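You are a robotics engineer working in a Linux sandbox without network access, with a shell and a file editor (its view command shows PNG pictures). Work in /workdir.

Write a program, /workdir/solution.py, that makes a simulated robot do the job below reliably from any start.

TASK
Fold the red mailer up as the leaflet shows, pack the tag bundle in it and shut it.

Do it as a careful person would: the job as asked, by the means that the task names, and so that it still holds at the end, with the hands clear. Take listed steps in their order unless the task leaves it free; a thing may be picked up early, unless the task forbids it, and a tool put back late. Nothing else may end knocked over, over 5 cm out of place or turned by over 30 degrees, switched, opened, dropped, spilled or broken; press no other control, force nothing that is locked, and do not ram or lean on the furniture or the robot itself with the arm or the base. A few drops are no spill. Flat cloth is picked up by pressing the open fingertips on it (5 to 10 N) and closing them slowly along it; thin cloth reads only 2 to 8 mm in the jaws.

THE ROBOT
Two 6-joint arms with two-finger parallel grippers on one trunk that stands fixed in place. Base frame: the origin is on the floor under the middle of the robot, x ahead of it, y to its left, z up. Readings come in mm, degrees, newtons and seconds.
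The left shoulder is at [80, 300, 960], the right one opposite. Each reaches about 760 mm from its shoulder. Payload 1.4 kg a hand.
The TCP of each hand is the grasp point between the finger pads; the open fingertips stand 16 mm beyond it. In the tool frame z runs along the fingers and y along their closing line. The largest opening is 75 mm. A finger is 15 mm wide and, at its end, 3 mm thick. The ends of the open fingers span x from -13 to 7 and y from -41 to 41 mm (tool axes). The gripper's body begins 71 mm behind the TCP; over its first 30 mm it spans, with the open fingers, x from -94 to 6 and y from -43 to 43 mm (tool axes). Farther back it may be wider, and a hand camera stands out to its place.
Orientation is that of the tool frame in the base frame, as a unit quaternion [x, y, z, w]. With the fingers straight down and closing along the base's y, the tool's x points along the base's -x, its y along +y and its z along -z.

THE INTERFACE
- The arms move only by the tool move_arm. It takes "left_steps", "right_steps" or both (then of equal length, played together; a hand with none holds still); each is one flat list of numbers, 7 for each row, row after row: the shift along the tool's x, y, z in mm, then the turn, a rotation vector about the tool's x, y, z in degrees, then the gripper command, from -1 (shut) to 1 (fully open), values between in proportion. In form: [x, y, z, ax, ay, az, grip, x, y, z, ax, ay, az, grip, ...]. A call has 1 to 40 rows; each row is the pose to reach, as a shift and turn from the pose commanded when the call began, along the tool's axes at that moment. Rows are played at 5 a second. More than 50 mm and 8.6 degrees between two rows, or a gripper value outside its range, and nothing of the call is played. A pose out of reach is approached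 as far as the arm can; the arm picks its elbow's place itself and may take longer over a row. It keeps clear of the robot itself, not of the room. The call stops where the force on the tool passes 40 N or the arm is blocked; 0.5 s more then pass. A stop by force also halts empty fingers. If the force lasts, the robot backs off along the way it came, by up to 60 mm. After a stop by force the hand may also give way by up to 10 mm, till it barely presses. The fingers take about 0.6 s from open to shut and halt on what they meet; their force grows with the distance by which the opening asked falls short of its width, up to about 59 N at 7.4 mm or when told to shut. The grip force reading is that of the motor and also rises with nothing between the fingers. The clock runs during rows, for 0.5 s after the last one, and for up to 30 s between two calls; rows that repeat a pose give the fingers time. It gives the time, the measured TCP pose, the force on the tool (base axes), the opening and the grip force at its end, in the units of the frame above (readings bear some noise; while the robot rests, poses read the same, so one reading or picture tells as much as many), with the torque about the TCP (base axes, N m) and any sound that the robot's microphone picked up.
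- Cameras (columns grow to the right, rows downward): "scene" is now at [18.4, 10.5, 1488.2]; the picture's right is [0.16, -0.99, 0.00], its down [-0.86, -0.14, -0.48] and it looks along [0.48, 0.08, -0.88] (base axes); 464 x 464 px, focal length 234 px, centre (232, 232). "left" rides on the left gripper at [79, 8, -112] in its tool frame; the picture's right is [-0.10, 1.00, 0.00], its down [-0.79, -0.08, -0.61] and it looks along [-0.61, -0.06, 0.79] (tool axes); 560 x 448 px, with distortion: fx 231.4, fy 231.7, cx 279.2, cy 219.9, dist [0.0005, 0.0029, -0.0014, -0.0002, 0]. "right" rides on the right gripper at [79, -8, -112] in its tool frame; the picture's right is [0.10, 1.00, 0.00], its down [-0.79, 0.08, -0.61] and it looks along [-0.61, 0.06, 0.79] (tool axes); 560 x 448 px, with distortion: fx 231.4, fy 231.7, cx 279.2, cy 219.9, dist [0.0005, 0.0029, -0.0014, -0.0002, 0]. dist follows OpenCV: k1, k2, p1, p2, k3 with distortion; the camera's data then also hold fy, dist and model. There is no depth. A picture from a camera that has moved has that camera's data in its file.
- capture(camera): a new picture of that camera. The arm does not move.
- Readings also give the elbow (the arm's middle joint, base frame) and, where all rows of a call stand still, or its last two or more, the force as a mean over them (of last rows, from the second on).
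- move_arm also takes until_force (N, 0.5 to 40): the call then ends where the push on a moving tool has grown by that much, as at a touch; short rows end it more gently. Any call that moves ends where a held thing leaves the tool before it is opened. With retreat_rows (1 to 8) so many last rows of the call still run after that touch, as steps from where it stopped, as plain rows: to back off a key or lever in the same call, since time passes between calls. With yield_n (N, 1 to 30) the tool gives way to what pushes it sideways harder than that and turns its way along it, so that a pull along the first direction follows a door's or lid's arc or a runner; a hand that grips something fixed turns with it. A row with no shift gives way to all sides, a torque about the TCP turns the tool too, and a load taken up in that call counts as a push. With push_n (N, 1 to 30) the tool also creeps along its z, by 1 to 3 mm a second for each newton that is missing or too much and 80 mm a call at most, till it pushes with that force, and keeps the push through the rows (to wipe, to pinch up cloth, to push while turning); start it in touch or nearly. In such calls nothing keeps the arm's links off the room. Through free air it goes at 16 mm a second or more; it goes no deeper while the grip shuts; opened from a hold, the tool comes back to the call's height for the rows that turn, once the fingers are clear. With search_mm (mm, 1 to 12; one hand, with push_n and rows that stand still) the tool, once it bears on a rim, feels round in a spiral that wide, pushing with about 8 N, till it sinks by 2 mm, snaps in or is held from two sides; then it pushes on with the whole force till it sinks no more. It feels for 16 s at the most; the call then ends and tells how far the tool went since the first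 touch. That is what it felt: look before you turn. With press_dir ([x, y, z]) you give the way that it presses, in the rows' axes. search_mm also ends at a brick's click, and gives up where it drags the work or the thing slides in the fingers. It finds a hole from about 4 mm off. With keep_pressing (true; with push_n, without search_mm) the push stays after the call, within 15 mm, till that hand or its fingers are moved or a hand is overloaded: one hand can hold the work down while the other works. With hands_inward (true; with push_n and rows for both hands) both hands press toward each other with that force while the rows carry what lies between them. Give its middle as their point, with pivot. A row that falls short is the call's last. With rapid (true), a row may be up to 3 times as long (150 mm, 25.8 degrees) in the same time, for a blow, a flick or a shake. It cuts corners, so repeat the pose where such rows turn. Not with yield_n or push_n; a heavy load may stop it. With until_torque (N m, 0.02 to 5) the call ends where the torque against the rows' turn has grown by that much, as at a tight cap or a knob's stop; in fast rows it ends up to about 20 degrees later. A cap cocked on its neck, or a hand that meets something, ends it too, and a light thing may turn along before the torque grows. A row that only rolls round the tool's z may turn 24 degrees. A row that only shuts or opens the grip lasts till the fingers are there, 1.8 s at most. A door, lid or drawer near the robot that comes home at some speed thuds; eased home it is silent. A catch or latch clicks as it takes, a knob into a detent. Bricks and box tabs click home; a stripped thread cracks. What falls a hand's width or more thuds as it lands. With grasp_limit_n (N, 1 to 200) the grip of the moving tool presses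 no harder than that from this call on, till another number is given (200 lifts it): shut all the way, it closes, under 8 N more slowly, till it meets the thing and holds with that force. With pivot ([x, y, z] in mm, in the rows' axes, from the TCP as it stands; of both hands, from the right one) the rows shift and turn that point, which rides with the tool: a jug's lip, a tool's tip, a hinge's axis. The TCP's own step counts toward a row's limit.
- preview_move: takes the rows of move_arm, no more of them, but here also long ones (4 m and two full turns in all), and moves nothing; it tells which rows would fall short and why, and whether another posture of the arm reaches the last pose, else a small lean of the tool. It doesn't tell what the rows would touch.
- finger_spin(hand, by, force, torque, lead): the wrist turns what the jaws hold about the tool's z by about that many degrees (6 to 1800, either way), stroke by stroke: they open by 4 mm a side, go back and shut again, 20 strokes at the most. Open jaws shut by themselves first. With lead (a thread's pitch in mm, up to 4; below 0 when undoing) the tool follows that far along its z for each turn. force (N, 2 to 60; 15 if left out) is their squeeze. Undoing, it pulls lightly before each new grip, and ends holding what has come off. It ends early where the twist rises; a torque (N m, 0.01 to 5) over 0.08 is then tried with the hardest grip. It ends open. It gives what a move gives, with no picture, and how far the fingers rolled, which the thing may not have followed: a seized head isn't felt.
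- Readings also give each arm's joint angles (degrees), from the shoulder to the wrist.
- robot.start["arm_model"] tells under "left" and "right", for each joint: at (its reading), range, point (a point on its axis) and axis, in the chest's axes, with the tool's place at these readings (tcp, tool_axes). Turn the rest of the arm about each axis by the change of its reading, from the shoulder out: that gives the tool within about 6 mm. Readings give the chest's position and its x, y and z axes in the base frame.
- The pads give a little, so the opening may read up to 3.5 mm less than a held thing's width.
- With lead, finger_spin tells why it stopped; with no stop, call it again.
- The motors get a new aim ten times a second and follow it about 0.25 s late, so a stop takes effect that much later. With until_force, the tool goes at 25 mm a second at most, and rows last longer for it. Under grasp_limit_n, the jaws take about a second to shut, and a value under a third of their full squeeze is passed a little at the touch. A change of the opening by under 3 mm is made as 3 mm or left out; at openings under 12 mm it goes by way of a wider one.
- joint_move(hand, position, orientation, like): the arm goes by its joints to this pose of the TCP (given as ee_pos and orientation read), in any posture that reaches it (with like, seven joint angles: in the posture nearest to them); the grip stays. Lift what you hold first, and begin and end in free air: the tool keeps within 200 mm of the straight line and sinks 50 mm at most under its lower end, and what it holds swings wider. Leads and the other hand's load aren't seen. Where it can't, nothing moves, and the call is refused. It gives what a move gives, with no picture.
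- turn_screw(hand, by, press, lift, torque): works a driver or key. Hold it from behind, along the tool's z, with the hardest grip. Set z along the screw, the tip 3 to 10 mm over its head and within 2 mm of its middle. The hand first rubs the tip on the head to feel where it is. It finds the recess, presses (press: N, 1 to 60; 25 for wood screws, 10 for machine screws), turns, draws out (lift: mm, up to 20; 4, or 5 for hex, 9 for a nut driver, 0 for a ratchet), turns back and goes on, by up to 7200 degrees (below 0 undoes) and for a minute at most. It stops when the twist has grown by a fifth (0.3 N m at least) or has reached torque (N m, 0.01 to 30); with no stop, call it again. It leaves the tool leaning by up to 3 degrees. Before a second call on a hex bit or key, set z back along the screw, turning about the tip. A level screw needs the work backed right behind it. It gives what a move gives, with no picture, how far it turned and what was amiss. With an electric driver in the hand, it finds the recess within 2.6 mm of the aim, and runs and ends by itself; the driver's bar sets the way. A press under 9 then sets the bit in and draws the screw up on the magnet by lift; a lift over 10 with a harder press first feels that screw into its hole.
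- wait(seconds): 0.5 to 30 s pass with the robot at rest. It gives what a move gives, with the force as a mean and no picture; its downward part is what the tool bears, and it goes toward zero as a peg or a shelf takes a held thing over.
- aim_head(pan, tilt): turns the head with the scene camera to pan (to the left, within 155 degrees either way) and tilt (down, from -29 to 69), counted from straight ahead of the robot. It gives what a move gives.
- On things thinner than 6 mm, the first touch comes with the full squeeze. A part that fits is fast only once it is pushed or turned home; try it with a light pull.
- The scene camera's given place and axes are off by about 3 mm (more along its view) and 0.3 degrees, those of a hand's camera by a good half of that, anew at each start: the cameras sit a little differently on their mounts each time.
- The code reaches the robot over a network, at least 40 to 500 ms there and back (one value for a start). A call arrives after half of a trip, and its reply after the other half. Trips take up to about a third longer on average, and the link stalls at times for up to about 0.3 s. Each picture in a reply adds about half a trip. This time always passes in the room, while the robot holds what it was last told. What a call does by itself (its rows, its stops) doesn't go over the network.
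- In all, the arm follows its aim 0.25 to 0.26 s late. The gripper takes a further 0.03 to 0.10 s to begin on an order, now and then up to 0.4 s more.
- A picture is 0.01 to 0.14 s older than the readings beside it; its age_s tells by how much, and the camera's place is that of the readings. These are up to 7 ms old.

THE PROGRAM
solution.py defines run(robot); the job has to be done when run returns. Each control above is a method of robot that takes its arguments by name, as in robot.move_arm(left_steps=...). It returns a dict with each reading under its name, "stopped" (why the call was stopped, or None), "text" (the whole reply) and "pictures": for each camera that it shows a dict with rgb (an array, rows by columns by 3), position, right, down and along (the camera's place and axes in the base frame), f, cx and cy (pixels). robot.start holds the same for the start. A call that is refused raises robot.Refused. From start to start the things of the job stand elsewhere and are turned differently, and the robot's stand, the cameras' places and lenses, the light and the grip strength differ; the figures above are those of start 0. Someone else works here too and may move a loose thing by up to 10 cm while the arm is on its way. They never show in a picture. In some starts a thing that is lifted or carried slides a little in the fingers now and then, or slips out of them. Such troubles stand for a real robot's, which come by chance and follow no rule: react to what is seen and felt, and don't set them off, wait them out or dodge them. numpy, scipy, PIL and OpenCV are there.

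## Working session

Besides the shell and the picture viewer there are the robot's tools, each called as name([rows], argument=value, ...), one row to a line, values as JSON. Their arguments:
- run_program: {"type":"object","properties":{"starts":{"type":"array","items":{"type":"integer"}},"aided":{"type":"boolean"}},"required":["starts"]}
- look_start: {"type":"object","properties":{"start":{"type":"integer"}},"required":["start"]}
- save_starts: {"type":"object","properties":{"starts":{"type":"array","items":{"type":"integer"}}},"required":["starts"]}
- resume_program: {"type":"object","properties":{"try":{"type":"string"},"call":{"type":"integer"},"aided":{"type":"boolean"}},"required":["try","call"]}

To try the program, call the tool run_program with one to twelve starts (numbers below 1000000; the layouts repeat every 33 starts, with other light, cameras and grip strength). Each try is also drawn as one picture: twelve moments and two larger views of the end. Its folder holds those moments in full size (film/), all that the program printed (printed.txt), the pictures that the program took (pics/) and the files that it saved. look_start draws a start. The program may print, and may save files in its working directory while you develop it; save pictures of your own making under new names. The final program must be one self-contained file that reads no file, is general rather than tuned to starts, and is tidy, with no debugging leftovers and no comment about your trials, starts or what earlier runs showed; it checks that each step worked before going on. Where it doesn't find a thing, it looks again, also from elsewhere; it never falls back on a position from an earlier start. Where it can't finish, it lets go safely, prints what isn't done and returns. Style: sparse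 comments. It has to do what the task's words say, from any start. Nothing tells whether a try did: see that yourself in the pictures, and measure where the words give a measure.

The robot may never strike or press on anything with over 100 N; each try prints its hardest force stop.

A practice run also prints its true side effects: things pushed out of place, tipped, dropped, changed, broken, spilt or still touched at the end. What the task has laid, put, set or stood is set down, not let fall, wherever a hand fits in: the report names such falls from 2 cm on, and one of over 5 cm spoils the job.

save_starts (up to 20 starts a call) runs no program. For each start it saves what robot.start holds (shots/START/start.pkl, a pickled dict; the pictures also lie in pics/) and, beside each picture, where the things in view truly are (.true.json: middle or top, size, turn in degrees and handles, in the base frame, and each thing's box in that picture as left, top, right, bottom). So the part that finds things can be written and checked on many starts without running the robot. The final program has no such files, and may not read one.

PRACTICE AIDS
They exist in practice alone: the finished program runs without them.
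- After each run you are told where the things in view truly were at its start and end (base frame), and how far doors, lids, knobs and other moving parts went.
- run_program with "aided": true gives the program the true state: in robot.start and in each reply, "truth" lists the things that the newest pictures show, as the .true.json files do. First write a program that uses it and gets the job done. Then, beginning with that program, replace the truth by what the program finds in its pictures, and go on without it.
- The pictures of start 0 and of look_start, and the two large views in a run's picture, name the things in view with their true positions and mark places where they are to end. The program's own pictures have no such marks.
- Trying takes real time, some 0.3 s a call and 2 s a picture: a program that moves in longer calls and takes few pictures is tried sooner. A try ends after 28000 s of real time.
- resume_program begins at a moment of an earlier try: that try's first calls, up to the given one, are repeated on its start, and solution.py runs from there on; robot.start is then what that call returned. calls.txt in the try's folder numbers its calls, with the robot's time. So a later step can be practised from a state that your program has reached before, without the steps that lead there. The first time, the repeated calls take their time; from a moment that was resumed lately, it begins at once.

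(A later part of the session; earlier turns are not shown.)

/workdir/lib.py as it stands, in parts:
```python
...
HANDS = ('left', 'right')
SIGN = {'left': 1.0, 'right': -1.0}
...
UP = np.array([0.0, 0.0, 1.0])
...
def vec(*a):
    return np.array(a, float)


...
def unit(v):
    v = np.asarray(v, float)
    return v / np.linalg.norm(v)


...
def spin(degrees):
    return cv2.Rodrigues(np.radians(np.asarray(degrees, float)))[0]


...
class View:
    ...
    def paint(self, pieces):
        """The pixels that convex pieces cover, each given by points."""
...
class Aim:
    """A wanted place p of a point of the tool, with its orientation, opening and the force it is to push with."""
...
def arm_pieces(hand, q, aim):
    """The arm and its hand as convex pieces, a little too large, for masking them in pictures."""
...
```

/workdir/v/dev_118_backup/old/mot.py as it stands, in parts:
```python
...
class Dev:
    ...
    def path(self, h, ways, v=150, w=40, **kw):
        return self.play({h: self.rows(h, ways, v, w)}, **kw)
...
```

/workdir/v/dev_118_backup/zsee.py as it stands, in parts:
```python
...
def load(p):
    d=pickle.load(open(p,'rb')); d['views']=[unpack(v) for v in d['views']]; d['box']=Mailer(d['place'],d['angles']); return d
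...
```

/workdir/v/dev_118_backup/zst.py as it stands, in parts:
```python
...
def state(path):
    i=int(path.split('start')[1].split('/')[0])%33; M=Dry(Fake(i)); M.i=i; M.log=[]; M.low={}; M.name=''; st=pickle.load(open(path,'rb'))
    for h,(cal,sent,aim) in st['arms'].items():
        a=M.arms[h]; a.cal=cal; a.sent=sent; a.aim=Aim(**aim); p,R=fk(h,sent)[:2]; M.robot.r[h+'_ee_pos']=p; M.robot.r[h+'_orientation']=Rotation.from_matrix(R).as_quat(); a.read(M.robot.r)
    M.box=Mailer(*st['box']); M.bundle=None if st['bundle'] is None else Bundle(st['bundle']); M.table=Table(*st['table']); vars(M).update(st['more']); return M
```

View /workdir/v/a.png

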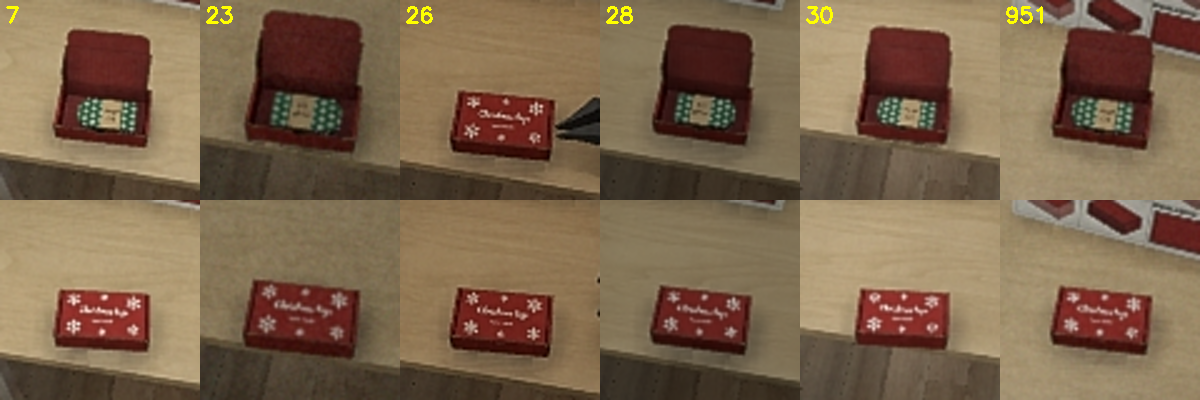

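```bash
cd /workdir && grep -n -B25 -A25 'Trouble' runs/122_start26/out.txt | cut -c1-200; cat runs/122_start26/printed.txt | tail -3
```

```text
101- 350 steady sl [416.  81. -87.] e[ 0.5 -0.3  0.1] 0.96/407 lid=-20 Rw=-0?
102- 353 steady sl [416.  81. -87.] e[ 0.6 -0.4  0.2] 0.92/357 lid=-21 Rw=-1?
103- 363 wing slr [416.  80. -88.] e[ 0.6 -0.8 -0.2] 0.95/592 lid=-8 Rw=67
104- 371 wing slr [417.  80. -87.] e[ 1.1 -0.9 -0.1] 0.95/521 lid=-7 Rw=91
105- 375 attempt s [417.  81. -87.] e[ 1.  0. -0.] 0.98/348 lid=-8?
106-== 9 left wing call 375 t=666 cpu=31
107- 378 steady sr [416.  81. -87.] e[ 0.2 -0.4 -0.1] 0.97/410 lid=-8 Lw=0?
108- 381 steady sr [416.  81. -87.] e[ 0.3 -0.2 -0.1] 0.99/331 lid=-8 Lw=-1?
109- 391 wing slr [416.  82. -87.] e[0.6 0.7 0.1] 0.89/526 lid=-10 Lw=67
110- 399 wing slr [416.  83. -87.] e[0.7 1.  0.1] 0.94/501 lid=-8 Lw=89
111- 403 attempt s [416.  82. -88.] e[ 0.8  0.1 -0.1] 0.99/336 lid=-7?
112-== 10 shutting the lid call 403 t=728 cpu=32
113- 406 steady sr [416.  82. -87.] e[0.3 0.1 0. ] 0.98/385 lid=-8 tuck=0
114- 409 steady sr [416.  82. -88.] e[ 0.4  0.4 -0.1] 0.97/369 lid=-8 tuck=3
115- 418 fold_tuck slr [416.  82. -87.] e[ 0.2 -0.  -0.1] 0.87/409 lid=-5 tuck=62
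116- 423 bend_tuck slr [415.  81. -87.] e[-0.4 -0.6  0. ] 0.88/390 lid=15 tuck=116
117-    reach 34.7
118- 434 inspect_lid sl [402.  81. -86.] e[0.6 0.1 0.2] 0.98/533 lid=84/91 tuck=94/88
119- 438 inspect_lid sr [401.  79. -86.] e[ 0.2 -1.3  0.2] 0.97/419 lid=49/91 tuck=60/88
120- 442 steady sr [401.  80. -86.] e[-0.4 -0.5  0.1] 0.90/451 lid=50/91 tuck=98/88
121- 445 steady sr [402.  81. -86.] e[0.5 0.1 0.1] 0.90/411 lid=78/91 tuck=97/88
122- 452 reopen_lid slr [401.  80. -86.] e[-0.4 -0.5  0.1] 0.89/533 lid=30/91 tuck=20/88
123- 458 steady sr [400.  80. -86.] e[-0.3 -0.9  0.1] 0.88/491 lid=31/91 tuck=20/88
124- 461 steady sr [401.  80. -86.] e[ 0.5 -1.3  0.1] 0.87/353 lid=38/91 tuck=6/88
125- 470 fold_tuck slr [801. -28.  89.] e[ 400.1 -109.3  174.9] 0.29/162 lid=-22/91 tuck=-9/89
126:Trouble: the mailer doesn't show as expected
127-    470 see:943 < fold_tuck:1937 < <genexpr>:1962 < bend_tuck:1962 < lid:1985 < attempt:2069 [ 18.7 122.9  37.   47.9 145.  230.9 154.7  22.  364.9]
128- 475 attempt s [406.  83. -85.] e[ 0.2 -0.7  0.3] 0.96/298 lid=91? tuck=88?
129- 482 inspect_lid sl [406.  84. -85.] e[-0.1 -0.   0.3] 0.98/446 lid=90 tuck=88
130- 486 inspect_lid sr [407.  82. -85.] e[ 0.2 -1.4  0.2] 0.96/374 lid=72/92 tuck=75/88
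131- 494 inspect_lid sl [407.  84. -85.] e[ 0.3 -0.2  0.3] 0.98/492 lid=84/92 tuck=91
132- 498 inspect_lid sr [407.  83. -85.] e[ 0.8 -0.8  0.3] 0.97/401 lid=54/92 tuck=60/88
133-left: ['shutting the lid']
134-== end call 499 t=971 cpu=39
```

```bash
cd /workdir && ls runs/122_start26/ runs/122_start26/pics | tail -50 | tr '\n' ' '; cat dev/g_eyes.py
```

```text
463_scene.json 463_scene.png 464_right.json 464_right.png 467_scene.json 467_scene.png 468_right.json 468_right.png 470_scene.json 470_scene.png 471_right.json 471_right.png 476_scene.json 476_scene.png 477_left.json 477_left.png 478_right.json 478_right.png 483_scene.json 483_scene.png 484_right.json 484_right.png 486_scene.json 486_scene.png 487_right.json 487_right.png 494_scene.json 494_scene.png 495_left.json 495_left.png 496_right.json 496_right.png 501_scene.json 501_scene.png 507_scene.json 507_scene.png 508_left.json 508_left.png 511_scene.json 511_scene.png 512_right.json 512_right.png 519_scene.json 519_scene.png 520_left.json 520_left.png 523_scene.json 523_scene.png 524_right.json 524_right.png 

# ---------------------------------------------------------------- looking

HEAD_AIMS = (10, 60), (-15, 55), (30, 50)
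FLAT = doubts()


def camera_pose(hand, cal, mount):
    q, offset, axes = mount
    p, R = true_pose(hand, cal, q)
    return p + R @ (offset + cal[11:14]), R @ spin(cal[14:17]) @ axes


def apart(a, b):
    """How far a thing has moved between two places, its turn counted too."""
    return np.linalg.norm(a.place[:2] - b.place[:2]) + 1.5 * abs(wrap(a.place[2] - b.place[2]))


class Eyes(Hands):
    def __init__(self, robot):
        super().__init__(robot)
        self.scene_error = np.zeros(6)
        self.loose = set()  # the creases that may have moved
        self.sights = []  # for each place of the flat blank: that place and the cameras' poses as it showed them

    def look(self, camera):
        reply = self.robot.capture(camera=camera)
        self.heard += reply['text']
        view = View(reply['pictures'][camera])
        view.camera = camera
        if camera in HANDS:
            arm = self.arms[camera]
            p, R = fk(camera, arm.q)[:2]
            view.mount = arm.bent(), R.T @ (view.position - p), R.T @ view.axes
            view.position, view.axes = camera_pose(camera, arm.cal, view.mount)
            view.doubt = np.multiply(view.doubt, 1 + np.linalg.norm(arm.aim.push) / 3)
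        else:
            view.mount = view.position, view.axes
            view = view.nudged(self.scene_error)
        for hand, arm in self.arms.items():
            links, own = arm_pieces(hand, arm.q, arm.actual())
            view.hidden |= cv2.dilate(view.paint(own if hand == camera else links + own), np.ones((5, 5), np.uint8))
        return view

    def see(self, *guesses, place=(8, 8, 5)):
        """Looks where the mailer stands and how it is folded, starting from each guess at its creases."""
        views = [self.look(camera) for camera in ('scene', *HANDS) if camera == 'scene' or not self.parked(camera)]
        doubt = doubts(place, self.loose)
        fit = max((Fit(views, self.box.but(guess), doubt) for guess in guesses or [{}]), key=Fit.merit)
        if fit.share < 0.55:
            found = search_mailer(views[0], fit.mailer)
            fit = max([fit] + [Fit(views, self.box.but(guess).at_place(found.place), doubt) for guess in guesses or [{}]], key=Fit.merit)
        self.saw(views, guesses, doubt, fit)  #D
        if fit.share < 0.3 or fit.matched < 25:
            raise Trouble("the mailer doesn't show as expected")
        self.box = fit.guess.but({name: fit.mailer.angles[name] for name in self.loose}).at_place(fit.mailer.place)
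        self.override()  #D
        return self.box

    def confirm(self):
        planned = self.box
        if apart(self.see(), planned) > 14:
            raise Trouble('the mailer has been moved')

    def find_bundle(self):
        """Finds the bundle from the head, turning it and clearing the view where need be."""
        for attempt in range(3):
            bundle = search_bundle(self.look('scene'))
            if bundle is None and attempt:
                bundle = self.scan_for_bundle()
            if bundle is not None:
                self.bundle = bundle
                return bundle
            self.park('right', *['left'] * attempt)
        raise Trouble("the tag bundle doesn't show")

    def scan_for_bundle(self):
        for y in (-150, -50, -250):
            try:
                self.travel('right', Aim((380, y, TABLE + 200), frame(pointing(10, 25), (1, 0, 0)) @ spin([0, 0, 180]), OPEN))
            except Trouble:
                continue
            bundle = search_bundle(self.look('right'))
            if bundle is not None:
                return bundle

    def survey(self):
        """Finds the flat blank, the table and the bundle."""
        self.play({hand: self.swing(hand, arm.aim_at(PARK, SHUT)) for hand, arm in self.arms.items()})
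        for pan, tilt in HEAD_AIMS:
            self.take(self.robot.aim_head(pan=pan, tilt=tilt), {})
            view = self.look('scene')
            fit = Fit([view], search_mailer(view, Mailer((450, 100, 0))), FLAT)
            if fit.share > 0.6 and fit.matched > 100:
                return self.take_stock(view, fit.mailer)
        raise Trouble("the mailer doesn't show")

    def take_stock(self, view, blank):
        self.box, self.bundle = Mailer(blank.place), search_bundle(view)
        if self.bundle is not None:
            view.hidden |= cv2.dilate(view.paint([self.bundle.points()]), np.ones((5, 5), np.uint8))
        self.table = search_table(view, blank.at(0, 45))
        self.stocked(view)  #D

    def viewpoints(self, hand, count, seen):
        """Poses, as unlike each other as can be, from which a hand's camera has the blank in view."""
        arm, things, options = self.arms[hand], self.things(), []
        toward = unit((shoulder(hand) - self.box.origin) * (1, 1, 0))
        out = np.degrees(np.arctan2(-toward[1], -toward[0]))
        far = np.linalg.norm((shoulder(hand) - self.box.origin)[:2])
        target = self.box.at(0, 30) + toward * np.clip(far - 520, 0, 160)
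        for tilt, azimuth in [(5, 0)] + [(tilt, azimuth) for tilt in (25, 45) for azimuth in (0, -45, 45, -90, 90)]:
            for roll in range(-100, 101, 25):
                R = frame(pointing(out + azimuth, tilt), -pointing(out, 90)) @ spin([0, 0, roll])
                gaze = R @ unit((-0.4, 0, 0.9))
                aim = Aim(target + gaze * min(190 / gaze[2], -190) - R @ vec(79, 0, -128), R)
                aim = aim.shifted(UP * max(TABLE + 65 - aim.p[2], 0))
                q, margin = arm.joints(aim)
                if margin > 10 and gaze[2] < -0.6 and self.room(hand, [aim], card=things, floor=20) > 10 and self.gaps[4:].min() > 25:
                    options.append((q, aim))
        picked = []
        while len(picked) < min(count, len(options)):
            known = seen + [q for q, _ in picked] or [vec(0, 45, 100, 30, 90, 100)]
            picked.append(max(options, key=lambda o: min(np.linalg.norm((o[0] - q) * (2, 1, 1, 1, 1, 0.6)) for q in known)))
        return [aim for _, aim in sorted(picked, key=lambda o: o[0][5])]

    def sight(self, view):
        """The camera's pose as the flat blank shows it, with the weight of that, or None."""
        view.doubt = 25, 5
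        fit = Fit([view], self.box, FLAT / 1000, (40, 40, 30, 24, 16, 16, 10, 6, 4, 3, 2))
        self.sighted(view, fit)  #D
        if fit.share > 0.7 and fit.matched > 60:
            spread = fit.spread[-7:-1, -7:-1] + np.diag(np.repeat((0.4, 0.08), 3) ** 2)
            return view.camera, view.mount, fit.views[0].position, fit.views[0].axes, np.linalg.inv(np.linalg.cholesky(spread))

    def calibrate(self, count):
        """Learns the errors of both arms and all cameras from views of the flat blank."""
        for _ in range(3):
            self.park()
            blank = self.see()
            earlier, sights = copy.copy(self.sights), []
            self.sights.append((blank, sights))
            for hand in HANDS:
                seen = [s[1][0] for _, group in earlier for s in group if s[0] == hand]
                for aim in self.viewpoints(hand, count, seen):
                    self.travel(hand, aim)
                    sights += filter(None, [self.sight(self.look(hand))])
                self.park(hand)
            view = self.look('scene')
            if apart(Fit([view], blank, FLAT).mailer, blank) < 2.5:
                sights += filter(None, [self.sight(view)])
                return self.adjust()
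            self.sights = earlier
        raise Trouble("the mailer doesn't lie still")

    def adjust(self):
        size = len(CAL_MEAN)

        def parts(x):
            return dict(zip(HANDS, (x[:size], x[size:2 * size]))), x[2 * size:2 * size + 6], x[2 * size + 6:].reshape(-1, 3)

        def misfit(x):
            cal, scene, shifts = parts(x)
            rows = [(cal[hand] - CAL_MEAN) / CAL_SD for hand in HANDS] + [scene / np.repeat((3, 0.35), 3)]
            for (blank, sights), shift in zip(self.sights, shifts):
                turn = spin([0, 0, shift[2]])
                for camera, mount, position, axes, weight in sights:
                    if camera in HANDS:
                        p, R = camera_pose(camera, cal[camera], mount)
                    else:
                        p, R = mount[0] + scene[:3], spin(scene[3:]) @ mount[1]
                    p, R = blank.origin + turn.T @ (p - blank.origin - vec(*shift[:2], 0)), turn.T @ R
                    rows.append(weight @ np.r_[p - position, rotvec(R @ axes.T)])
            return np.concatenate(rows)
        first = np.r_[self.arms['left'].cal, self.arms['right'].cal, self.scene_error, np.zeros(3 * len(self.sights))]
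        solved = least_squares(misfit, first, loss='soft_l1', f_scale=3, max_nfev=30)
        self.adjusted(solved)  #D
        cal, self.scene_error, shifts = parts(solved.x)
        for hand, arm in self.arms.items():
            arm.cal = cal[hand]
            arm.aim = arm.aim_at(arm.sent, arm.aim.width)
        self.take_stock(self.look('scene'), Mailer(self.box.place + shifts[-1]))
```

```bash
cd /workdir && cat dev/c_view.py; cat dev/zsee.py
```

```text
# ---------------------------------------------------------------- pictures

class View:
    """A picture with the place of its camera."""

    def __init__(self, picture):
        self.rgb = picture['rgb'].astype(np.float32)
        u, _, vt = np.linalg.svd(np.column_stack([picture[k] for k in ('right', 'down', 'along')]))
        self.position, self.axes = np.array(picture['position'], float), u @ vt
        self.focal = vec(picture['f'], picture.get('fy', picture['f']))
        self.centre = vec(picture['cx'], picture['cy'])
        self.dist = picture.get('dist', np.zeros(5))
        self.smooth = cv2.GaussianBlur(self.rgb, (0, 0), 0.5)
        self.red = reddish(self.smooth)
        self.hidden = np.zeros(self.red.shape, np.uint8)
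        self.doubt = 1.0, 0.15  # of its place, in mm and degrees
        self.camera = self.mount = None

    def nudged(self, by):
        view = copy.copy(self)
        view.position, view.axes = self.position + by[:3], spin(by[3:6]) @ self.axes
        return view

    def project(self, points):
        c = (points - self.position) @ self.axes
        z = np.where(c[..., 2] > 15, c[..., 2], np.nan)
        x, y = c[..., 0] / z, c[..., 1] / z
        k1, k2, p1, p2, k3 = self.dist
        r2 = np.minimum(x * x + y * y, 4)
        k = 1 + r2 * (k1 + r2 * (k2 + r2 * k3))
        xy = np.stack([x * k + 2 * p1 * x * y + p2 * (r2 + 2 * x * x), y * k + p1 * (r2 + 2 * y * y) + 2 * p2 * x * y], -1)
        return xy * self.focal + self.centre

    def shows(self, px, margin=4):
        h, w = self.red.shape
        px = np.nan_to_num(px)
        inside = (px[..., 0] > margin) & (px[..., 0] < w - margin) & (px[..., 1] > margin) & (px[..., 1] < h - margin)
        return inside & (self.hidden[px[..., 1].clip(0, h - 1).astype(int), px[..., 0].clip(0, w - 1).astype(int)] == 0)

    def paint(self, pieces):
        """The pixels that convex pieces cover, each given by points."""
        mask = np.zeros(self.red.shape, np.uint8)
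        for px in map(self.project, pieces):
            px = px[np.isfinite(px[:, 0])]
            if len(px) > 2:
                cv2.fillConvexPoly(mask, cv2.convexHull(np.round(px * 8).astype(np.int32)), 1, shift=3)
        return mask

    def from_above(self, image, xs, ys, z=TABLE):
        """An image laid out on a level plane: rows along x, columns along y."""
        x, y = np.meshgrid(xs, ys, indexing='ij')
        px = np.nan_to_num(self.project(np.stack([x, y, np.full(x.shape, z)], -1)), nan=-9).astype(np.float32)
        return cv2.remap(image.astype(np.float32), px[..., 0], px[..., 1], cv2.INTER_LINEAR)

    def votes(self, mask):
        return (2.0 * mask - 1) * (self.hidden == 0)


def reddish(rgb):
    return (rgb[..., 0] > 1.8 * rgb[..., 1] + 4) & (rgb[..., 2] > 0.6 * rgb[..., 1] - 6)


def flat_labels():
    """Which panel each spot of the flat blank belongs to, four spots a millimetre."""
    labels = np.full((1920, 1920), 255, np.uint8)
    for k, outline in enumerate(OUTLINES.values()):
        cv2.fillPoly(labels, [np.round((outline[:, 1::-1] + 240) * 4).astype(np.int32)], k)
    return labels


def edge_points(step=3.5):
    """Points along each panel's outline: panel, point, outward normal."""
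    rows = []
    for k, outline in enumerate(OUTLINES.values()):
        for a, b in zip(outline, np.roll(outline, -1, axis=0)):
            count = int(np.linalg.norm(b - a) / step)
            rows += [[k, *a + (b - a) * (i + 0.5) / count, *unit(cross(b - a, UP))] for i in range(count)]
    rows = np.array([row for row in rows if abs(row[1]) < END - 1 or abs(row[2]) > 12])
    return rows[:, 0].astype(int), rows[:, 1:4], rows[:, 4:]


def carries(crease, name):
    return name is not None and (name == crease or carries(crease, PANELS[name][0]))


LABELS = flat_labels()
EDGE_PANEL, EDGE_POINT, EDGE_NORMAL = edge_points()
CARRIES = np.array([[carries(crease, name) for crease in CREASES] for name in PANELS])


def covered(mailer, eye, points):
    """Whether the rays from an eye through the points meet card."""
    met = np.zeros(len(points), bool)
    for k, name in enumerate(PANELS):
        start = mailer.local(eye, name)
        ray = mailer.local(points, name) - start
        far = (CARD / 2 - start[2]) / np.where(ray[:, 2] == 0, 1e-9, ray[:, 2])
        spot = np.round((start[:2] + far[:, None] * ray[:, :2] + 240) * 4).clip(0, 1919).astype(int)
        met |= (far > 0) & (LABELS[spot[:, 0], spot[:, 1]] == k)
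    return met


def outline(view, mailer):
    """The mailer's outline as a camera would see it: panels, points, pixels and outward directions in the picture."""
    R, t = (np.array(x)[EDGE_PANEL] for x in zip(*map(mailer.pose, PANELS)))
    P, N, Z = np.einsum('nij,nj->ni', R, EDGE_POINT) + t, np.einsum('nij,nj->ni', R, EDGE_NORMAL), R[:, :, 2]
    along, ray = np.cross(Z, N), P - view.position
    out = np.cross(along, ray)
    out *= (np.sign((out * N).sum(1)) / np.linalg.norm(out, axis=1))[:, None]
    pixel = np.linalg.norm(ray, axis=1, keepdims=True) / view.focal[0]
    free = ~covered(mailer, view.position, P + 0.6 * out) & ~covered(mailer, view.position, P + 3 * pixel * out)
    P = P + out * CARD / 2 * np.abs((Z * out).sum(1, keepdims=True))
    px = view.project(P)
    n = (view.project(P + along) - px)[:, ::-1] * (1, -1)
    n *= (np.sign((n * (view.project(P + out) - px)).sum(1)) / np.linalg.norm(n, axis=1))[:, None]
    ok = free & np.isfinite(n[:, 0]) & view.shows(px - 3 * n) & view.shows(px + 3 * n)
    return EDGE_PANEL[ok], P[ok], px[ok], n[ok]


def edge_offsets(view, px, n, reach):
    """How far out from each pixel the nearest border of the red lies; NaN where there is none."""
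    line = (px[:, None] + np.arange(-reach - 4, reach + 4.1, 0.5)[:, None] * n[:, None]).astype(np.float32)
    rgb = cv2.remap(view.smooth, line[..., 0], line[..., 1], cv2.INTER_LINEAR)
    red, green = reddish(rgb), rgb[..., 1]
    step = green[:, 4:] - green[:, :-4]
    a, b, c = step[:, 5:-7], step[:, 6:-6], step[:, 7:-5]
    found = (b >= a) & (b > c) & (b > 9) & (red[:, :-16] | red[:, 4:-12]) & ~red[:, 16:] & view.shows(line[:, 12:-4])
    found &= b > 0.6 * maximum_filter1d(step, 13, axis=1)[:, 6:-6]
    offsets = np.arange(-reach, reach + 0.1, 0.5) + 0.25 * (a - c) / np.minimum(a - 2 * b + c, -1e-3)
    offsets = np.where(found, offsets, np.nan)
    return offsets[np.arange(len(px)), np.nan_to_num(np.abs(offsets), nan=999).argmin(1)]


def slopes(view, mailer, panel, P, n):
    """How outline pixels move with the mailer's place and creases, and with the camera's place and the red's spread."""
    g = np.column_stack([((view.project(P + 0.1 * e) - view.project(P)) * n).sum(1) * 10 for e in np.eye(3)])

    def turning(axis, at):
        return np.radians((g * np.cross(axis, P - at)).sum(1))
    creases = [turning(mailer.way(*axis, 0, parent), mailer.at(*at, CARD / 2, parent)) for parent, at, axis, _ in map(PANELS.get, CREASES)]
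    return (np.column_stack([g[:, :2], turning(UP, mailer.origin), np.array(creases).T * CARRIES[panel]]),
            np.column_stack([-g, *[-turning(e, view.position) for e in np.eye(3)], np.ones(len(P))]))


class Fit:
    """The mailer and the cameras, moved from a guess till the outlines match the pictures."""

    def __init__(self, views, guess, doubt, reaches=(24, 24, 16, 16, 10, 6, 4, 3, 2)):
        size = len(doubt)
        prior = np.diag(1 / np.concatenate([doubt] + [[*np.repeat(view.doubt, 3), 0.3] for view in views]) ** 2)
        x, self.guess, self.mailer, self.views = np.zeros(len(prior)), guess, guess, list(views)
        for reach in reaches:
            H, pull, misses = prior.copy(), -prior @ x, []
            for k, view in enumerate(self.views):
                panel, P, px, n = outline(view, self.mailer)
                if len(P) < 3:
                    continue
                span = max(min(reach, int(reach * 1.6 * view.focal[0] / np.linalg.norm(P.mean(0) - view.position))), 2)
                miss = edge_offsets(view, px, n, span) - x[size + 7 * k + 6]
                ok = np.isfinite(miss)
                J = np.zeros((ok.sum(), len(x)))
                J[:, :size], J[:, size + 7 * k:size + 7 * k + 7] = slopes(view, self.mailer, panel[ok], P[ok], n[ok])
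                scale = max(span / 4, 0.6)
                weight = 1 / (scale ** 2 + miss[ok] ** 2)
                H += J.T * weight @ J
                pull += J.T * weight @ miss[ok]
                misses += list(miss)
            x += np.linalg.solve(H, pull)
            self.mailer = Mailer(guess.place + x[:3], {name: guess.angles[name] + d for name, d in zip(CREASES, x[3:size])})
            self.views = [view.nudged(x[size + 7 * k:]) for k, view in enumerate(views)]
        self.spread = np.linalg.inv(H)
        self.matched = int((np.abs(misses) < 1.2).sum())
        self.share = self.matched / max(len(misses), 1)

    def merit(self):
        """The red area that the fitted mailer explains, less the other area that it claims, weighted by the outline's match."""
        pieces = [card_points(self.mailer, only=[name]) for name in PANELS]
        return (1 + self.share) * sum((view.paint(pieces) * view.votes(view.red)).sum() * np.sum((self.mailer.origin - view.position) ** 2)
                                      / view.focal.prod() for view in self.views)


def doubts(place=(8, 8, 5), loose=()):
    return np.r_[place, [15 if name in loose else 2 if loose else 0.1 for name in CREASES]]


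def best_match(image, stamp, turns):
    """Row, column and turn at which a stamp covers most of an image's votes, with that sum."""
    best = -np.inf, None
    for turn in turns:
        score = cv2.filter2D(image, -1, stamp(turn), borderType=cv2.BORDER_CONSTANT)
        best = max(best, (score.max(), (*np.unravel_index(score.argmax(), score.shape), turn)), key=lambda x: x[0])
    return best


def stamp_of(pieces, step, radius, rim=0):
    size = int(radius / step)
    stamp = np.zeros((2 * size + 1, 2 * size + 1), np.uint8)
    for piece in pieces:
        cv2.fillConvexPoly(stamp, cv2.convexHull(np.round((piece[:, 1::-1] / step + size) * 8).astype(np.int32)), 1, shift=3)
    around = cv2.dilate(stamp, np.ones((3, 3), np.uint8), iterations=int(rim / step)) - stamp
    return stamp.astype(np.float32) - around


def search_mailer(view, mailer, step=4):
    """The place anywhere on the table that suits a mailer, folded as this one, best."""
    xs, ys = np.arange(0, 1000, step), np.arange(-550, 750, step)
    # a shut box looks much the same either way round
    most = 85 if mailer.angles['lid'] > 45 and mailer.angles['back'] > 75 else 180

    def stamp(turn):
        turned = Mailer((*mailer.place[:2], turn), mailer.angles)
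        rays = [turned.corners(name) - view.position for name in PANELS]
        return stamp_of([view.position + ray * (TABLE - view.position[2]) / ray[:, 2:] - turned.origin for ray in rays], step, 300)
    i, j, turn = best_match(view.from_above(view.votes(view.red), xs, ys), stamp, mailer.place[2] + np.arange(-most, most, 5))[1]
    return Mailer((xs[i], ys[j], turn), mailer.angles)


GREEN_PATCHES = [np.array([(a, b, 0) for a, b in corners], float) for corners in (
    ((8, -27), (39, -27), (52, -14), (52, 14), (39, 27), (8, 27)), ((-52, -27), (-27, -27), (-27, 27), (-52, 27)))]


def search_bundle(view, near=None):
    """The bundle by the two green patches on its top, anywhere or near where it has lain; None if it doesn't show."""
    r, g, b = np.moveaxis(view.smooth, -1, 0)
    green = np.clip((g / (r + 2) - 0.94) * 6, 0, 1) * np.clip((g / (b + 2) - 1.03) * 10, 0, 1) * (view.hidden == 0)
    xs, ys, turns, flips = np.arange(150, 1000, 3), np.arange(-550, 650, 3), np.arange(-180, 180, 6), (0, 180)
    if near is not None:
        xs, ys = (middle + np.arange(-190, 190, 3) for middle in near.place[:2])
        turns, flips = near.place[2] + np.arange(-84, 85, 6), (0,)
    for step in (3, 1):
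        top = view.from_above(green, xs, ys, TABLE + Bundle.SIZE[2])
        size = 2 * int(7 / step) + 1
        top = cv2.morphologyEx(top, cv2.MORPH_CLOSE, cv2.getStructuringElement(cv2.MORPH_ELLIPSE, (size, size)))
        score, (i, j, turn) = best_match(top, lambda t: stamp_of([p @ spin([0, 0, t]).T for p in GREEN_PATCHES], step, 72, 9), turns)
        place = xs[i], ys[j], turn
        xs, ys = place[0] + np.arange(-90, 90), place[1] + np.arange(-90, 90)
        turns = [turn + flip + d for flip in flips for d in np.arange(-9, 10, 1.5)]
    return Bundle(place) if score > 1800 else None


def search_table(view, on):
    """The table's edges and the front right corner of the leaflet; on is a spot on the table."""
    xs, ys = np.arange(120, 1000, 2), np.arange(-600, 900, 2)
    r, g, b, red, hidden = (view.from_above(x, xs, ys) for x in (*np.moveaxis(view.smooth, -1, 0), view.red, view.hidden))
    known = cv2.erode(((red + hidden < 0.1) & (r > 0)).astype(np.uint8), np.ones((5, 5), np.uint8)) > 0
    light, tint = np.log(r + g + 10), (r - b) / (r + 5)
    near = np.outer(np.abs(xs - on[0] - 50) < 110, np.abs(ys - on[1]) < 220) & known
    light, tint = light - np.median(light[near]), tint - np.median(tint[near])
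    wood = np.clip(1.5 - np.abs(light) / 0.16 - np.abs(tint) / 0.08, -1, 1) * known

    def ends(votes, middle):
        total = np.cumsum(votes)
        return total[:middle].argmin(), middle + total[middle:].argmax()
    right, left = ends(wood[np.abs(xs - on[0] - 40) < 80].sum(0), np.searchsorted(ys, on[1]))
    front = ends(wood[:, right:left].sum(1), np.searchsorted(xs, on[0]))[0]
    steps = (np.clip(np.roll(light, -2, 0) - np.roll(light, 2, 0), -0.3, 0.3) * known)[:, right:left].sum(1)
    front += steps[max(front - 6, 0):front + 7].argmax() - min(front, 6)
    pale = ((tint < -0.15) & (light > -0.45) & known).astype(np.uint8)
    pale[:front + 125] = pale[front + 265:] = pale[:, :right + 8] = pale[:, left - 8:] = 0
    _, labels, stats, _ = cv2.connectedComponentsWithStats(cv2.dilate(pale, np.ones((5, 5), np.uint8)))
    i, j = np.nonzero(pale * np.isin(labels, 1 + np.flatnonzero(stats[1:, cv2.CC_STAT_AREA] > 1200)))
    leaflet = vec(xs[i.min()], ys[j.min()]) if len(i) else vec(xs[front] + 360, ys[right])
    return Table(xs[front], ys[right], ys[left], leaflet)
import sys,pickle; sys.path.insert(0,'/workdir')
from lib import *
np.set_printoptions(precision=1,suppress=True,linewidth=200)
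def short(n): return n if isinstance(n,str) else 'LR'[n[1]>0]+''.join(w[0] for w in n[0].split())
def unpack(d):
    v=View(dict(rgb=cv2.imdecode(d['jpg'],1),right=d['axes'][:,0],down=d['axes'][:,1],along=d['axes'][:,2],position=d['position'],f=d['focal'][0],fy=d['focal'][1],cx=d['centre'][0],cy=d['centre'][1],dist=d['dist']))
    v.hidden=np.unpackbits(d['hidden'])[:v.red.size].reshape(v.red.shape); v.camera=d['camera']; return v
def load(p):
    d=pickle.load(open(p,'rb')); d['views']=[unpack(v) for v in d['views']]; d['box']=Mailer(d['place'],d['angles']); return d
def draw(v,m,size=420):
    img=v.rgb.astype(np.uint8).copy(); px=v.project(card_points(m)); c=np.nanmean(px,0); r=max(np.nanmax(np.abs(px-c))*1.25,30); r=min(r,300); k=size/(2*r)
    A=np.array([[k,0,size/2-k*c[0]],[0,k,size/2-k*c[1]]]); img=cv2.warpAffine(np.clip(img*1.5,0,255).astype(np.uint8),A,(size,size),flags=cv2.INTER_CUBIC)
    for p in outline(v,m)[2]: cv2.circle(img,tuple((A@np.r_[p,1]).astype(int)),1,(0,255,255),-1)
    return img
if __name__=='__main__':
    d=load(sys.argv[1]); ims=[]
    for g in d['guesses'] or [{}]:
        f=Fit(d['views'],d['box'].but(g),d['doubt']); print({short(k):a for k,a in g.items()},f.mailer.place,f'{f.share:.2f}/{f.matched} cover {f.merit():.3f}',' '.join(f'{short(k)}={f.mailer.angles[k]:.0f}' for k in CREASES if k in d['loose']))
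        ims.append(np.vstack([draw(v,f.mailer,320) for v in f.views]))
    print(d['true'],{short(k):a for k,a in d['seen'].items() if k in d['loose']})
    cv2.imwrite('v/a.png',np.hstack(ims)[...,::-1])
```

```bash
cd /workdir && ls runs/122_start26/ | tr '\n' ' '; grep -n "def saw" -A22 dev/dbg.py; grep -h inspect_lid runs/122_*/out.txt | cut -c1-120
```

```text
calls.txt film film.png out.txt pics printed.txt see004.pk see025.pk see031.pk see037.pk see043.pk see048.pk see054.pk see057.pk see084.pk see088.pk see099.pk see103.pk see109.pk see115.pk see118.pk see122.pk see129.pk see132.pk see136.pk see143.pk see151.pk see154.pk see158.pk see165.pk see173.pk see180.pk see184.pk see187.pk see191.pk see198.pk see205.pk see209.pk see212.pk see216.pk see219.pk see222.pk see225.pk see229.pk see232.pk see235.pk see238.pk see241.pk see245.pk see248.pk see251.pk see254.pk see257.pk see261.pk see264.pk see267.pk see270.pk see273.pk see277.pk see280.pk see287.pk see294.pk see308.pk see311.pk see314.pk see321.pk see333.pk see341.pk see346.pk see350.pk see353.pk see363.pk see371.pk see375.pk see378.pk see381.pk see391.pk see399.pk see403.pk see406.pk see409.pk see418.pk see423.pk see434.pk see438.pk see442.pk see445.pk see452.pk see458.pk see461.pk see470.pk see475.pk see482.pk see486.pk see494.pk see498.pk solution.py state0.pk state1.pk state10.pk state2.pk state3.pk state4.pk state5.pk state6.pk state7.pk state8.pk state9.pk 63:    def saw(self,views,guesses,doubt,fit):
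64-        S=self.robot; t=S.true(fit.mailer); t=self.t=t and t.at_place(t.place+self.offset); m=fit.mailer
65-        if SAVE: pickle.dump(dict(views=[packv(v) for v in views],place=self.box.place,angles=self.box.angles,guesses=guesses,doubt=doubt,loose=set(self.loose),true=t and t.place,seen=dict(S.seen),fit=(m.place,m.angles),who=self.who(),step=self.step),open(f'see{S.n:03d}.pk','wb'))
66-        ang=' '.join(f"{short(k)}={m.angles[k]:.0f}"+(f"/{S.seen[k]:.0f}" if k in S.seen and abs(S.seen[k]-m.angles[k])>4 else '' if k in S.seen else '?') for k in CREASES if k in self.loose or (k in S.seen and abs(S.seen[k]-m.angles[k])>6))
67-        print(f" {S.n} {self.who()} {''.join(v.camera[0] for v in views)} {m.place.round()} e{dplace(m.place,t.place) if t else ''} {fit.share:.2f}/{fit.matched} {ang}"+(f' tilt{S.tilt}' if S.tilt>1 else ''))
68-    def override(self):
69-        if USE_TRUTH and self.t and self.ready:
70-            if apart(self.t,self.box)>6: self.box=self.box.at_place(self.t.place); print('   PLACE FIXED')
71-            fix={k:a for k,a in self.robot.seen.items() if k in self.loose and abs(a-self.box.angles[k])>8}
72-            if fix: self.box=self.box.but(fix); print('   FIXED',fmt(fix))
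73-    def peek(self,*a):
74-        if not PEEK: return
75-        S=self.robot; S.capture(camera='scene')
76-        for h in HANDS:
77-            if not self.parked(h) and np.linalg.norm(self.arms[h].aim.push)<15: S.capture(camera=h); show(self,h,'   '+self.who())
78-        print('       ',S.place,fmt(S.seen,self.loose))
79-    def stocked(self,view):
80-        S=self.robot; T=self.table; t=S.true(self.box)
81-        print(f' {S.n} stock',self.box.place,t and dplace(self.box.place,t.place),'table',T.front,T.right,T.left,T.leaflet)
82-        if t: self.offset=dplace(self.box.place,t.place)
83-        self.bundled()
84-    def bundled(self):
85-        b,t=self.bundle,self.robot.bundle
 429 inspect_lid sl [416.  79. -87.] e[ 0.4 -0.4  0. ] 0.95/525 lid=84/92 tuck=95/88
 433 inspect_lid sr [416.  79. -87.] e[ 0.1 -0.1  0. ] 0.91/540 lid=89 tuck=84
 434 inspect_lid sl [402.  81. -86.] e[0.6 0.1 0.2] 0.98/533 lid=84/91 tuck=94/88
 438 inspect_lid sr [401.  79. -86.] e[ 0.2 -1.3  0.2] 0.97/419 lid=49/91 tuck=60/88
 482 inspect_lid sl [406.  84. -85.] e[-0.1 -0.   0.3] 0.98/446 lid=90 tuck=88
 486 inspect_lid sr [407.  82. -85.] e[ 0.2 -1.4  0.2] 0.96/374 lid=72/92 tuck=75/88
 494 inspect_lid sl [407.  84. -85.] e[ 0.3 -0.2  0.3] 0.98/492 lid=84/92 tuck=91
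 498 inspect_lid sr [407.  83. -85.] e[ 0.8 -0.8  0.3] 0.97/401 lid=54/92 tuck=60/88
 395 inspect_lid sl [395.  79. -88.] e[-0.9 -0.2 -0. ] 0.94/541 lid=86/91 tuck=86
 399 inspect_lid sr [396.  78. -88.] e[ 0.7 -1.8 -0.4] 0.90/521 lid=89 tuck=85
 451 inspect_lid sl [456.  76. -84.] e[ 0.6 -0.8  0.2] 0.95/545 lid=84/91 tuck=95/88
 455 inspect_lid sr [457.  76. -84.] e[ 1.6 -0.6 -0.2] 0.89/507 lid=89 tuck=84/88
 394 inspect_lid sl [399.  78. -84.] e[0.2 0.1 0.2] 0.95/515 lid=84/91 tuck=95/88
 398 inspect_lid sr [399.  77. -85.] e[ 0.6 -0.8 -0.2] 0.91/532 lid=89 tuck=85
 373 inspect_lid sl [400.  77. -87.] e[ 0.2  0.3 -0. ] 0.95/481 lid=84/92 tuck=88
 377 inspect_lid sr [401.  76. -88.] e[ 1.6 -1.1 -0.4] 0.91/531 lid=89 tuck=85
```

```bash
cd /workdir && python3 dev/zsee.py runs/122_start26/see438.pk
```

```text
{'lid': 90, 'tuck': 88} [401.3  79.4 -85.6] 0.97/409 cover 38995.858 lid=90 tuck=88
{'lid': 72, 'tuck': 75} [401.3  79.4 -85.6] 0.97/402 cover 38985.110 lid=75 tuck=85
{'lid': 50, 'tuck': 60} [401.4  79.2 -85.6] 0.97/419 cover 39243.155 lid=49 tuck=60
{'lid': 15, 'tuck': 60} [401.5  78.8 -85.6] 0.96/479 cover 38697.778 lid=30 tuck=60
[401.1  80.5 -85.8] {'lid': 91.4, 'tuck': 88.0}
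```

View /workdir/v/a.png

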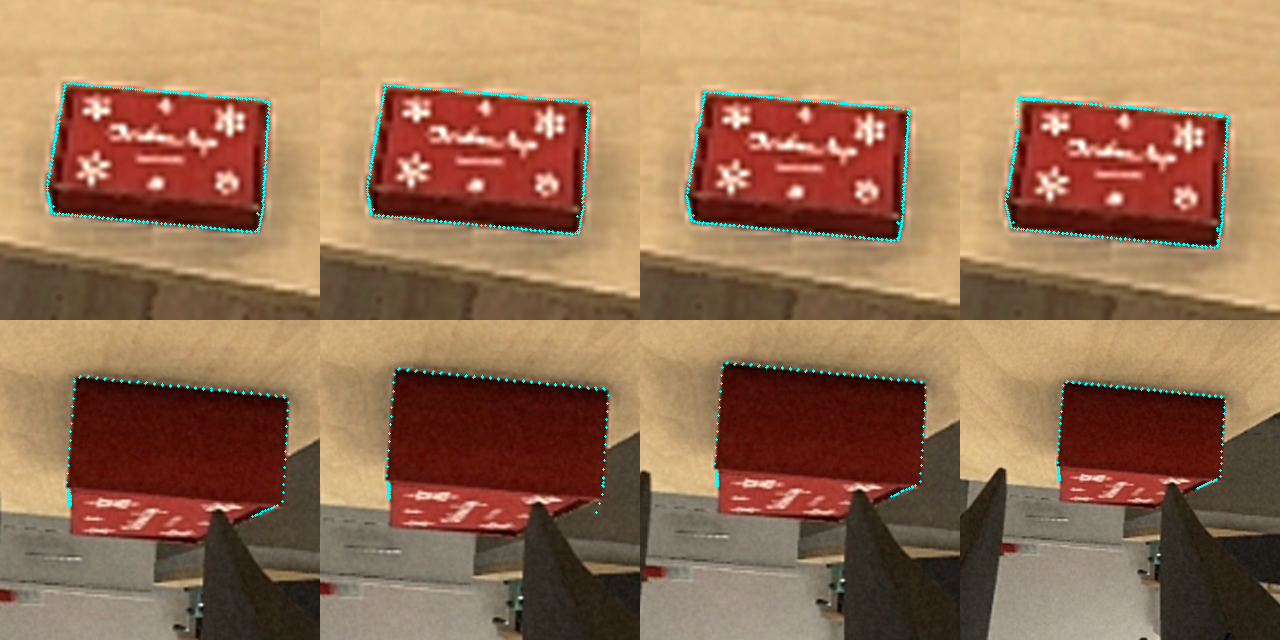

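```bash
cd /workdir && cat > dev/zq.py <<'E'
import sys; sys.path.insert(0,'/workdir/dev')
from zsee import *
ims=[]
for p in sys.argv[1:]:
    d=load(p); v=d['views'][-1]; im=np.clip(v.rgb*1.3,0,255); im[v.hidden>0]=im[v.hidden>0]*0.6+np.array([0,0,100]); ims.append(im.astype(np.uint8))
cv2.imwrite('v/a.png',np.hstack(ims)[...,::-1])
E
python3 dev/zq.py runs/122_start26/see438.pk runs/122_start23/see433.pk
```

```text
(no output)
```

View /workdir/v/a.png

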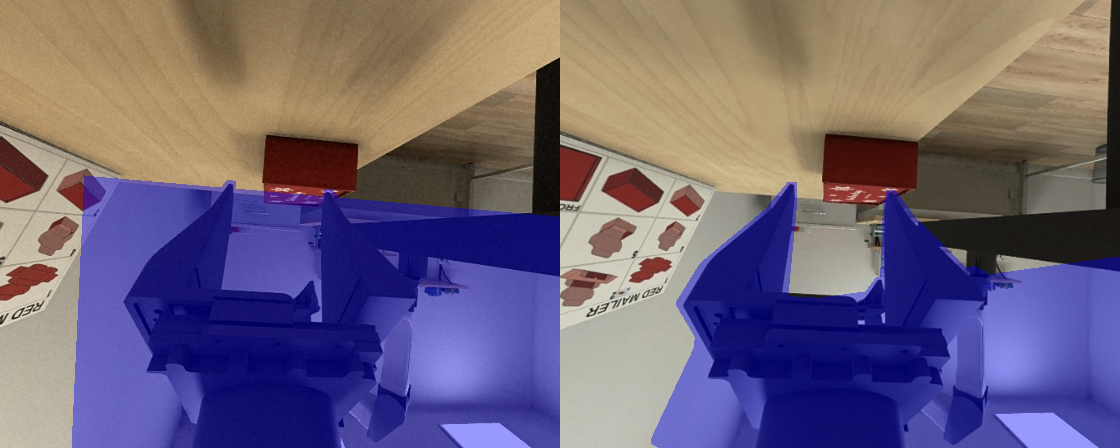

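```bash
cd /workdir && cat dev/zst.py; cat > dev/zq.py <<'E'
import sys; sys.path.insert(0,'/workdir/dev')
from zsee import *
import zst,glob
print=__builtins__.print
def masks(M,hand,v):
    arm=M.arms[hand]; aim=Aim(vec(0,0,0),np.eye(3),arm.width,tip=0*UP)
    # camera in the tool frame
    off=vec(79,8*SIGN[hand],-112)+arm.cal[11:14]
    ax=np.column_stack([unit(vec(-0.1*SIGN[hand],1,0)),unit(vec(-.79,-.08*SIGN[hand],-.61)),unit(vec(-.61,-.06*SIGN[hand],.79))])
    v=copy.copy(v); v.position,v.axes=off,spin(arm.cal[14:17])@ax
    own=arm_pieces(hand,arm.q,aim)[1]
    return [round(float(v.paint([p]).mean()),2) for p in own], arm.cal[11:17]
v=load('runs/122_start26/see438.pk')['views'][-1]
for d in sorted(glob.glob('runs/122_*')):
    M=zst.state(d+'/state10.pk')
    for h in HANDS: print(d,h,*masks(M,h,v))
E
python3 dev/zq.py
```

```text
import sys,pickle; sys.path.insert(0,'/workdir'); sys.path.insert(0,'/workdir/dev')
from dry import *
np.set_printoptions(precision=1, suppress=True, linewidth=200)
def state(path):
    i=int(path.split('start')[1].split('/')[0])%33; M=Dry(Fake(i)); M.i=i; M.log=[]; M.low={}; M.name=''; st=pickle.load(open(path,'rb'))
    for h,(cal,sent,aim) in st['arms'].items():
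        a=M.arms[h]; a.cal=cal; a.sent=sent; a.aim=Aim(**aim); p,R=fk(h,sent)[:2]; M.robot.r[h+'_ee_pos']=p; M.robot.r[h+'_orientation']=Rotation.from_matrix(R).as_quat(); a.read(M.robot.r)
    M.box=Mailer(*st['box']); M.bundle=None if st['bundle'] is None else Bundle(st['bundle']); M.table=Table(*st['table']); vars(M).update(st['more']); return M
runs/122_start23 left [0.01, 0.01, 0.07, 0.06, 0.18, 0.0, 0.15] [-1.4  1.1  5.   0.1  0.  -0. ]
runs/122_start23 right [0.01, 0.01, 0.06, 0.06, 0.18, 0.0, 0.28] [ 1.  -1.3 -0.1 -0.2 -0.1  0. ]
runs/122_start26 left [0.01, 0.01, 0.06, 0.06, 0.18, 0.0, 0.3] [ 1.4  0.8 -1.5 -0.  -0.1 -0. ]
runs/122_start26 right [0.01, 0.01, 0.05, 0.06, 0.18, 0.0, 0.48] [ 2.1  0.3 -2.2  0.  -0.1 -0. ]
runs/122_start28 left [0.01, 0.01, 0.07, 0.06, 0.18, 0.0, 0.16] [-2.3 -1.3  5.5  0.1 -0.2  0. ]
runs/122_start28 right [0.01, 0.01, 0.06, 0.06, 0.18, 0.0, 0.19] [-0.1 -1.   2.   0.  -0.1  0. ]
runs/122_start30 left [0.01, 0.01, 0.06, 0.06, 0.18, 0.0, 0.31] [ 1.  -0.1 -1.   0.1 -0.2  0. ]
runs/122_start30 right [0.01, 0.01, 0.06, 0.06, 0.18, 0.0, 0.19] [ 0.5 -0.5  1.9  0.   0.   0. ]
runs/122_start7 left [0.01, 0.01, 0.06, 0.06, 0.18, 0.0, 0.17] [-1.5  0.6  4.  -0.2 -0.  -0. ]
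runs/122_start7 right [0.01, 0.01, 0.06, 0.06, 0.19, 0.0, 0.22] [-0.4  0.4  1.1  0.1 -0.1 -0. ]
runs/122_start951 left [0.01, 0.01, 0.06, 0.05, 0.18, 0.0, 0.45] [ 2.9 -0.3 -1.4  0.2 -0.2  0. ]
runs/122_start951 right [0.01, 0.01, 0.06, 0.06, 0.19, 0.0, 0.22] [-1.2  1.3  1.8  0.1 -0.3 -0. ]
```

```bash
cd /workdir && cat > dev/zq.py <<'E'
import sys; sys.path.insert(0,'/workdir/dev')
from zsee import *
import zst,glob
print=__builtins__.print
def mask(M,hand,v,w):
    arm=M.arms[hand]; aim=Aim(vec(0,0,0),np.eye(3),w,tip=0*UP)
    off=vec(79,8*SIGN[hand],-112)+arm.cal[11:14]
    ax=np.column_stack([unit(vec(-0.1*SIGN[hand],1,0)),unit(vec(-.79,-.08*SIGN[hand],-.61)),unit(vec(-.61,-.06*SIGN[hand],.79))])
    v=copy.copy(v); v.position,v.axes=off,spin(arm.cal[14:17])@ax
    return cv2.dilate(v.paint(arm_pieces(hand,arm.q,aim)[1][:-1]),np.ones((5,5),np.uint8))
ims=[]
for d,n in (('runs/122_start26',438),('runs/122_start23',433)):
    v=load(f'{d}/see{n}.pk')['views'][-1]; M=zst.state(d+'/state10.pk'); h=mask(M,'right',v,66)
    im=np.clip(v.rgb*1.3,0,255); im[h>0]=im[h>0]*0.6+np.array([0,0,100]); ims.append(im.astype(np.uint8))
cv2.imwrite('v/a.png',np.hstack(ims)[...,::-1])
E
python3 dev/zq.py
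```

```text
(no output)
```

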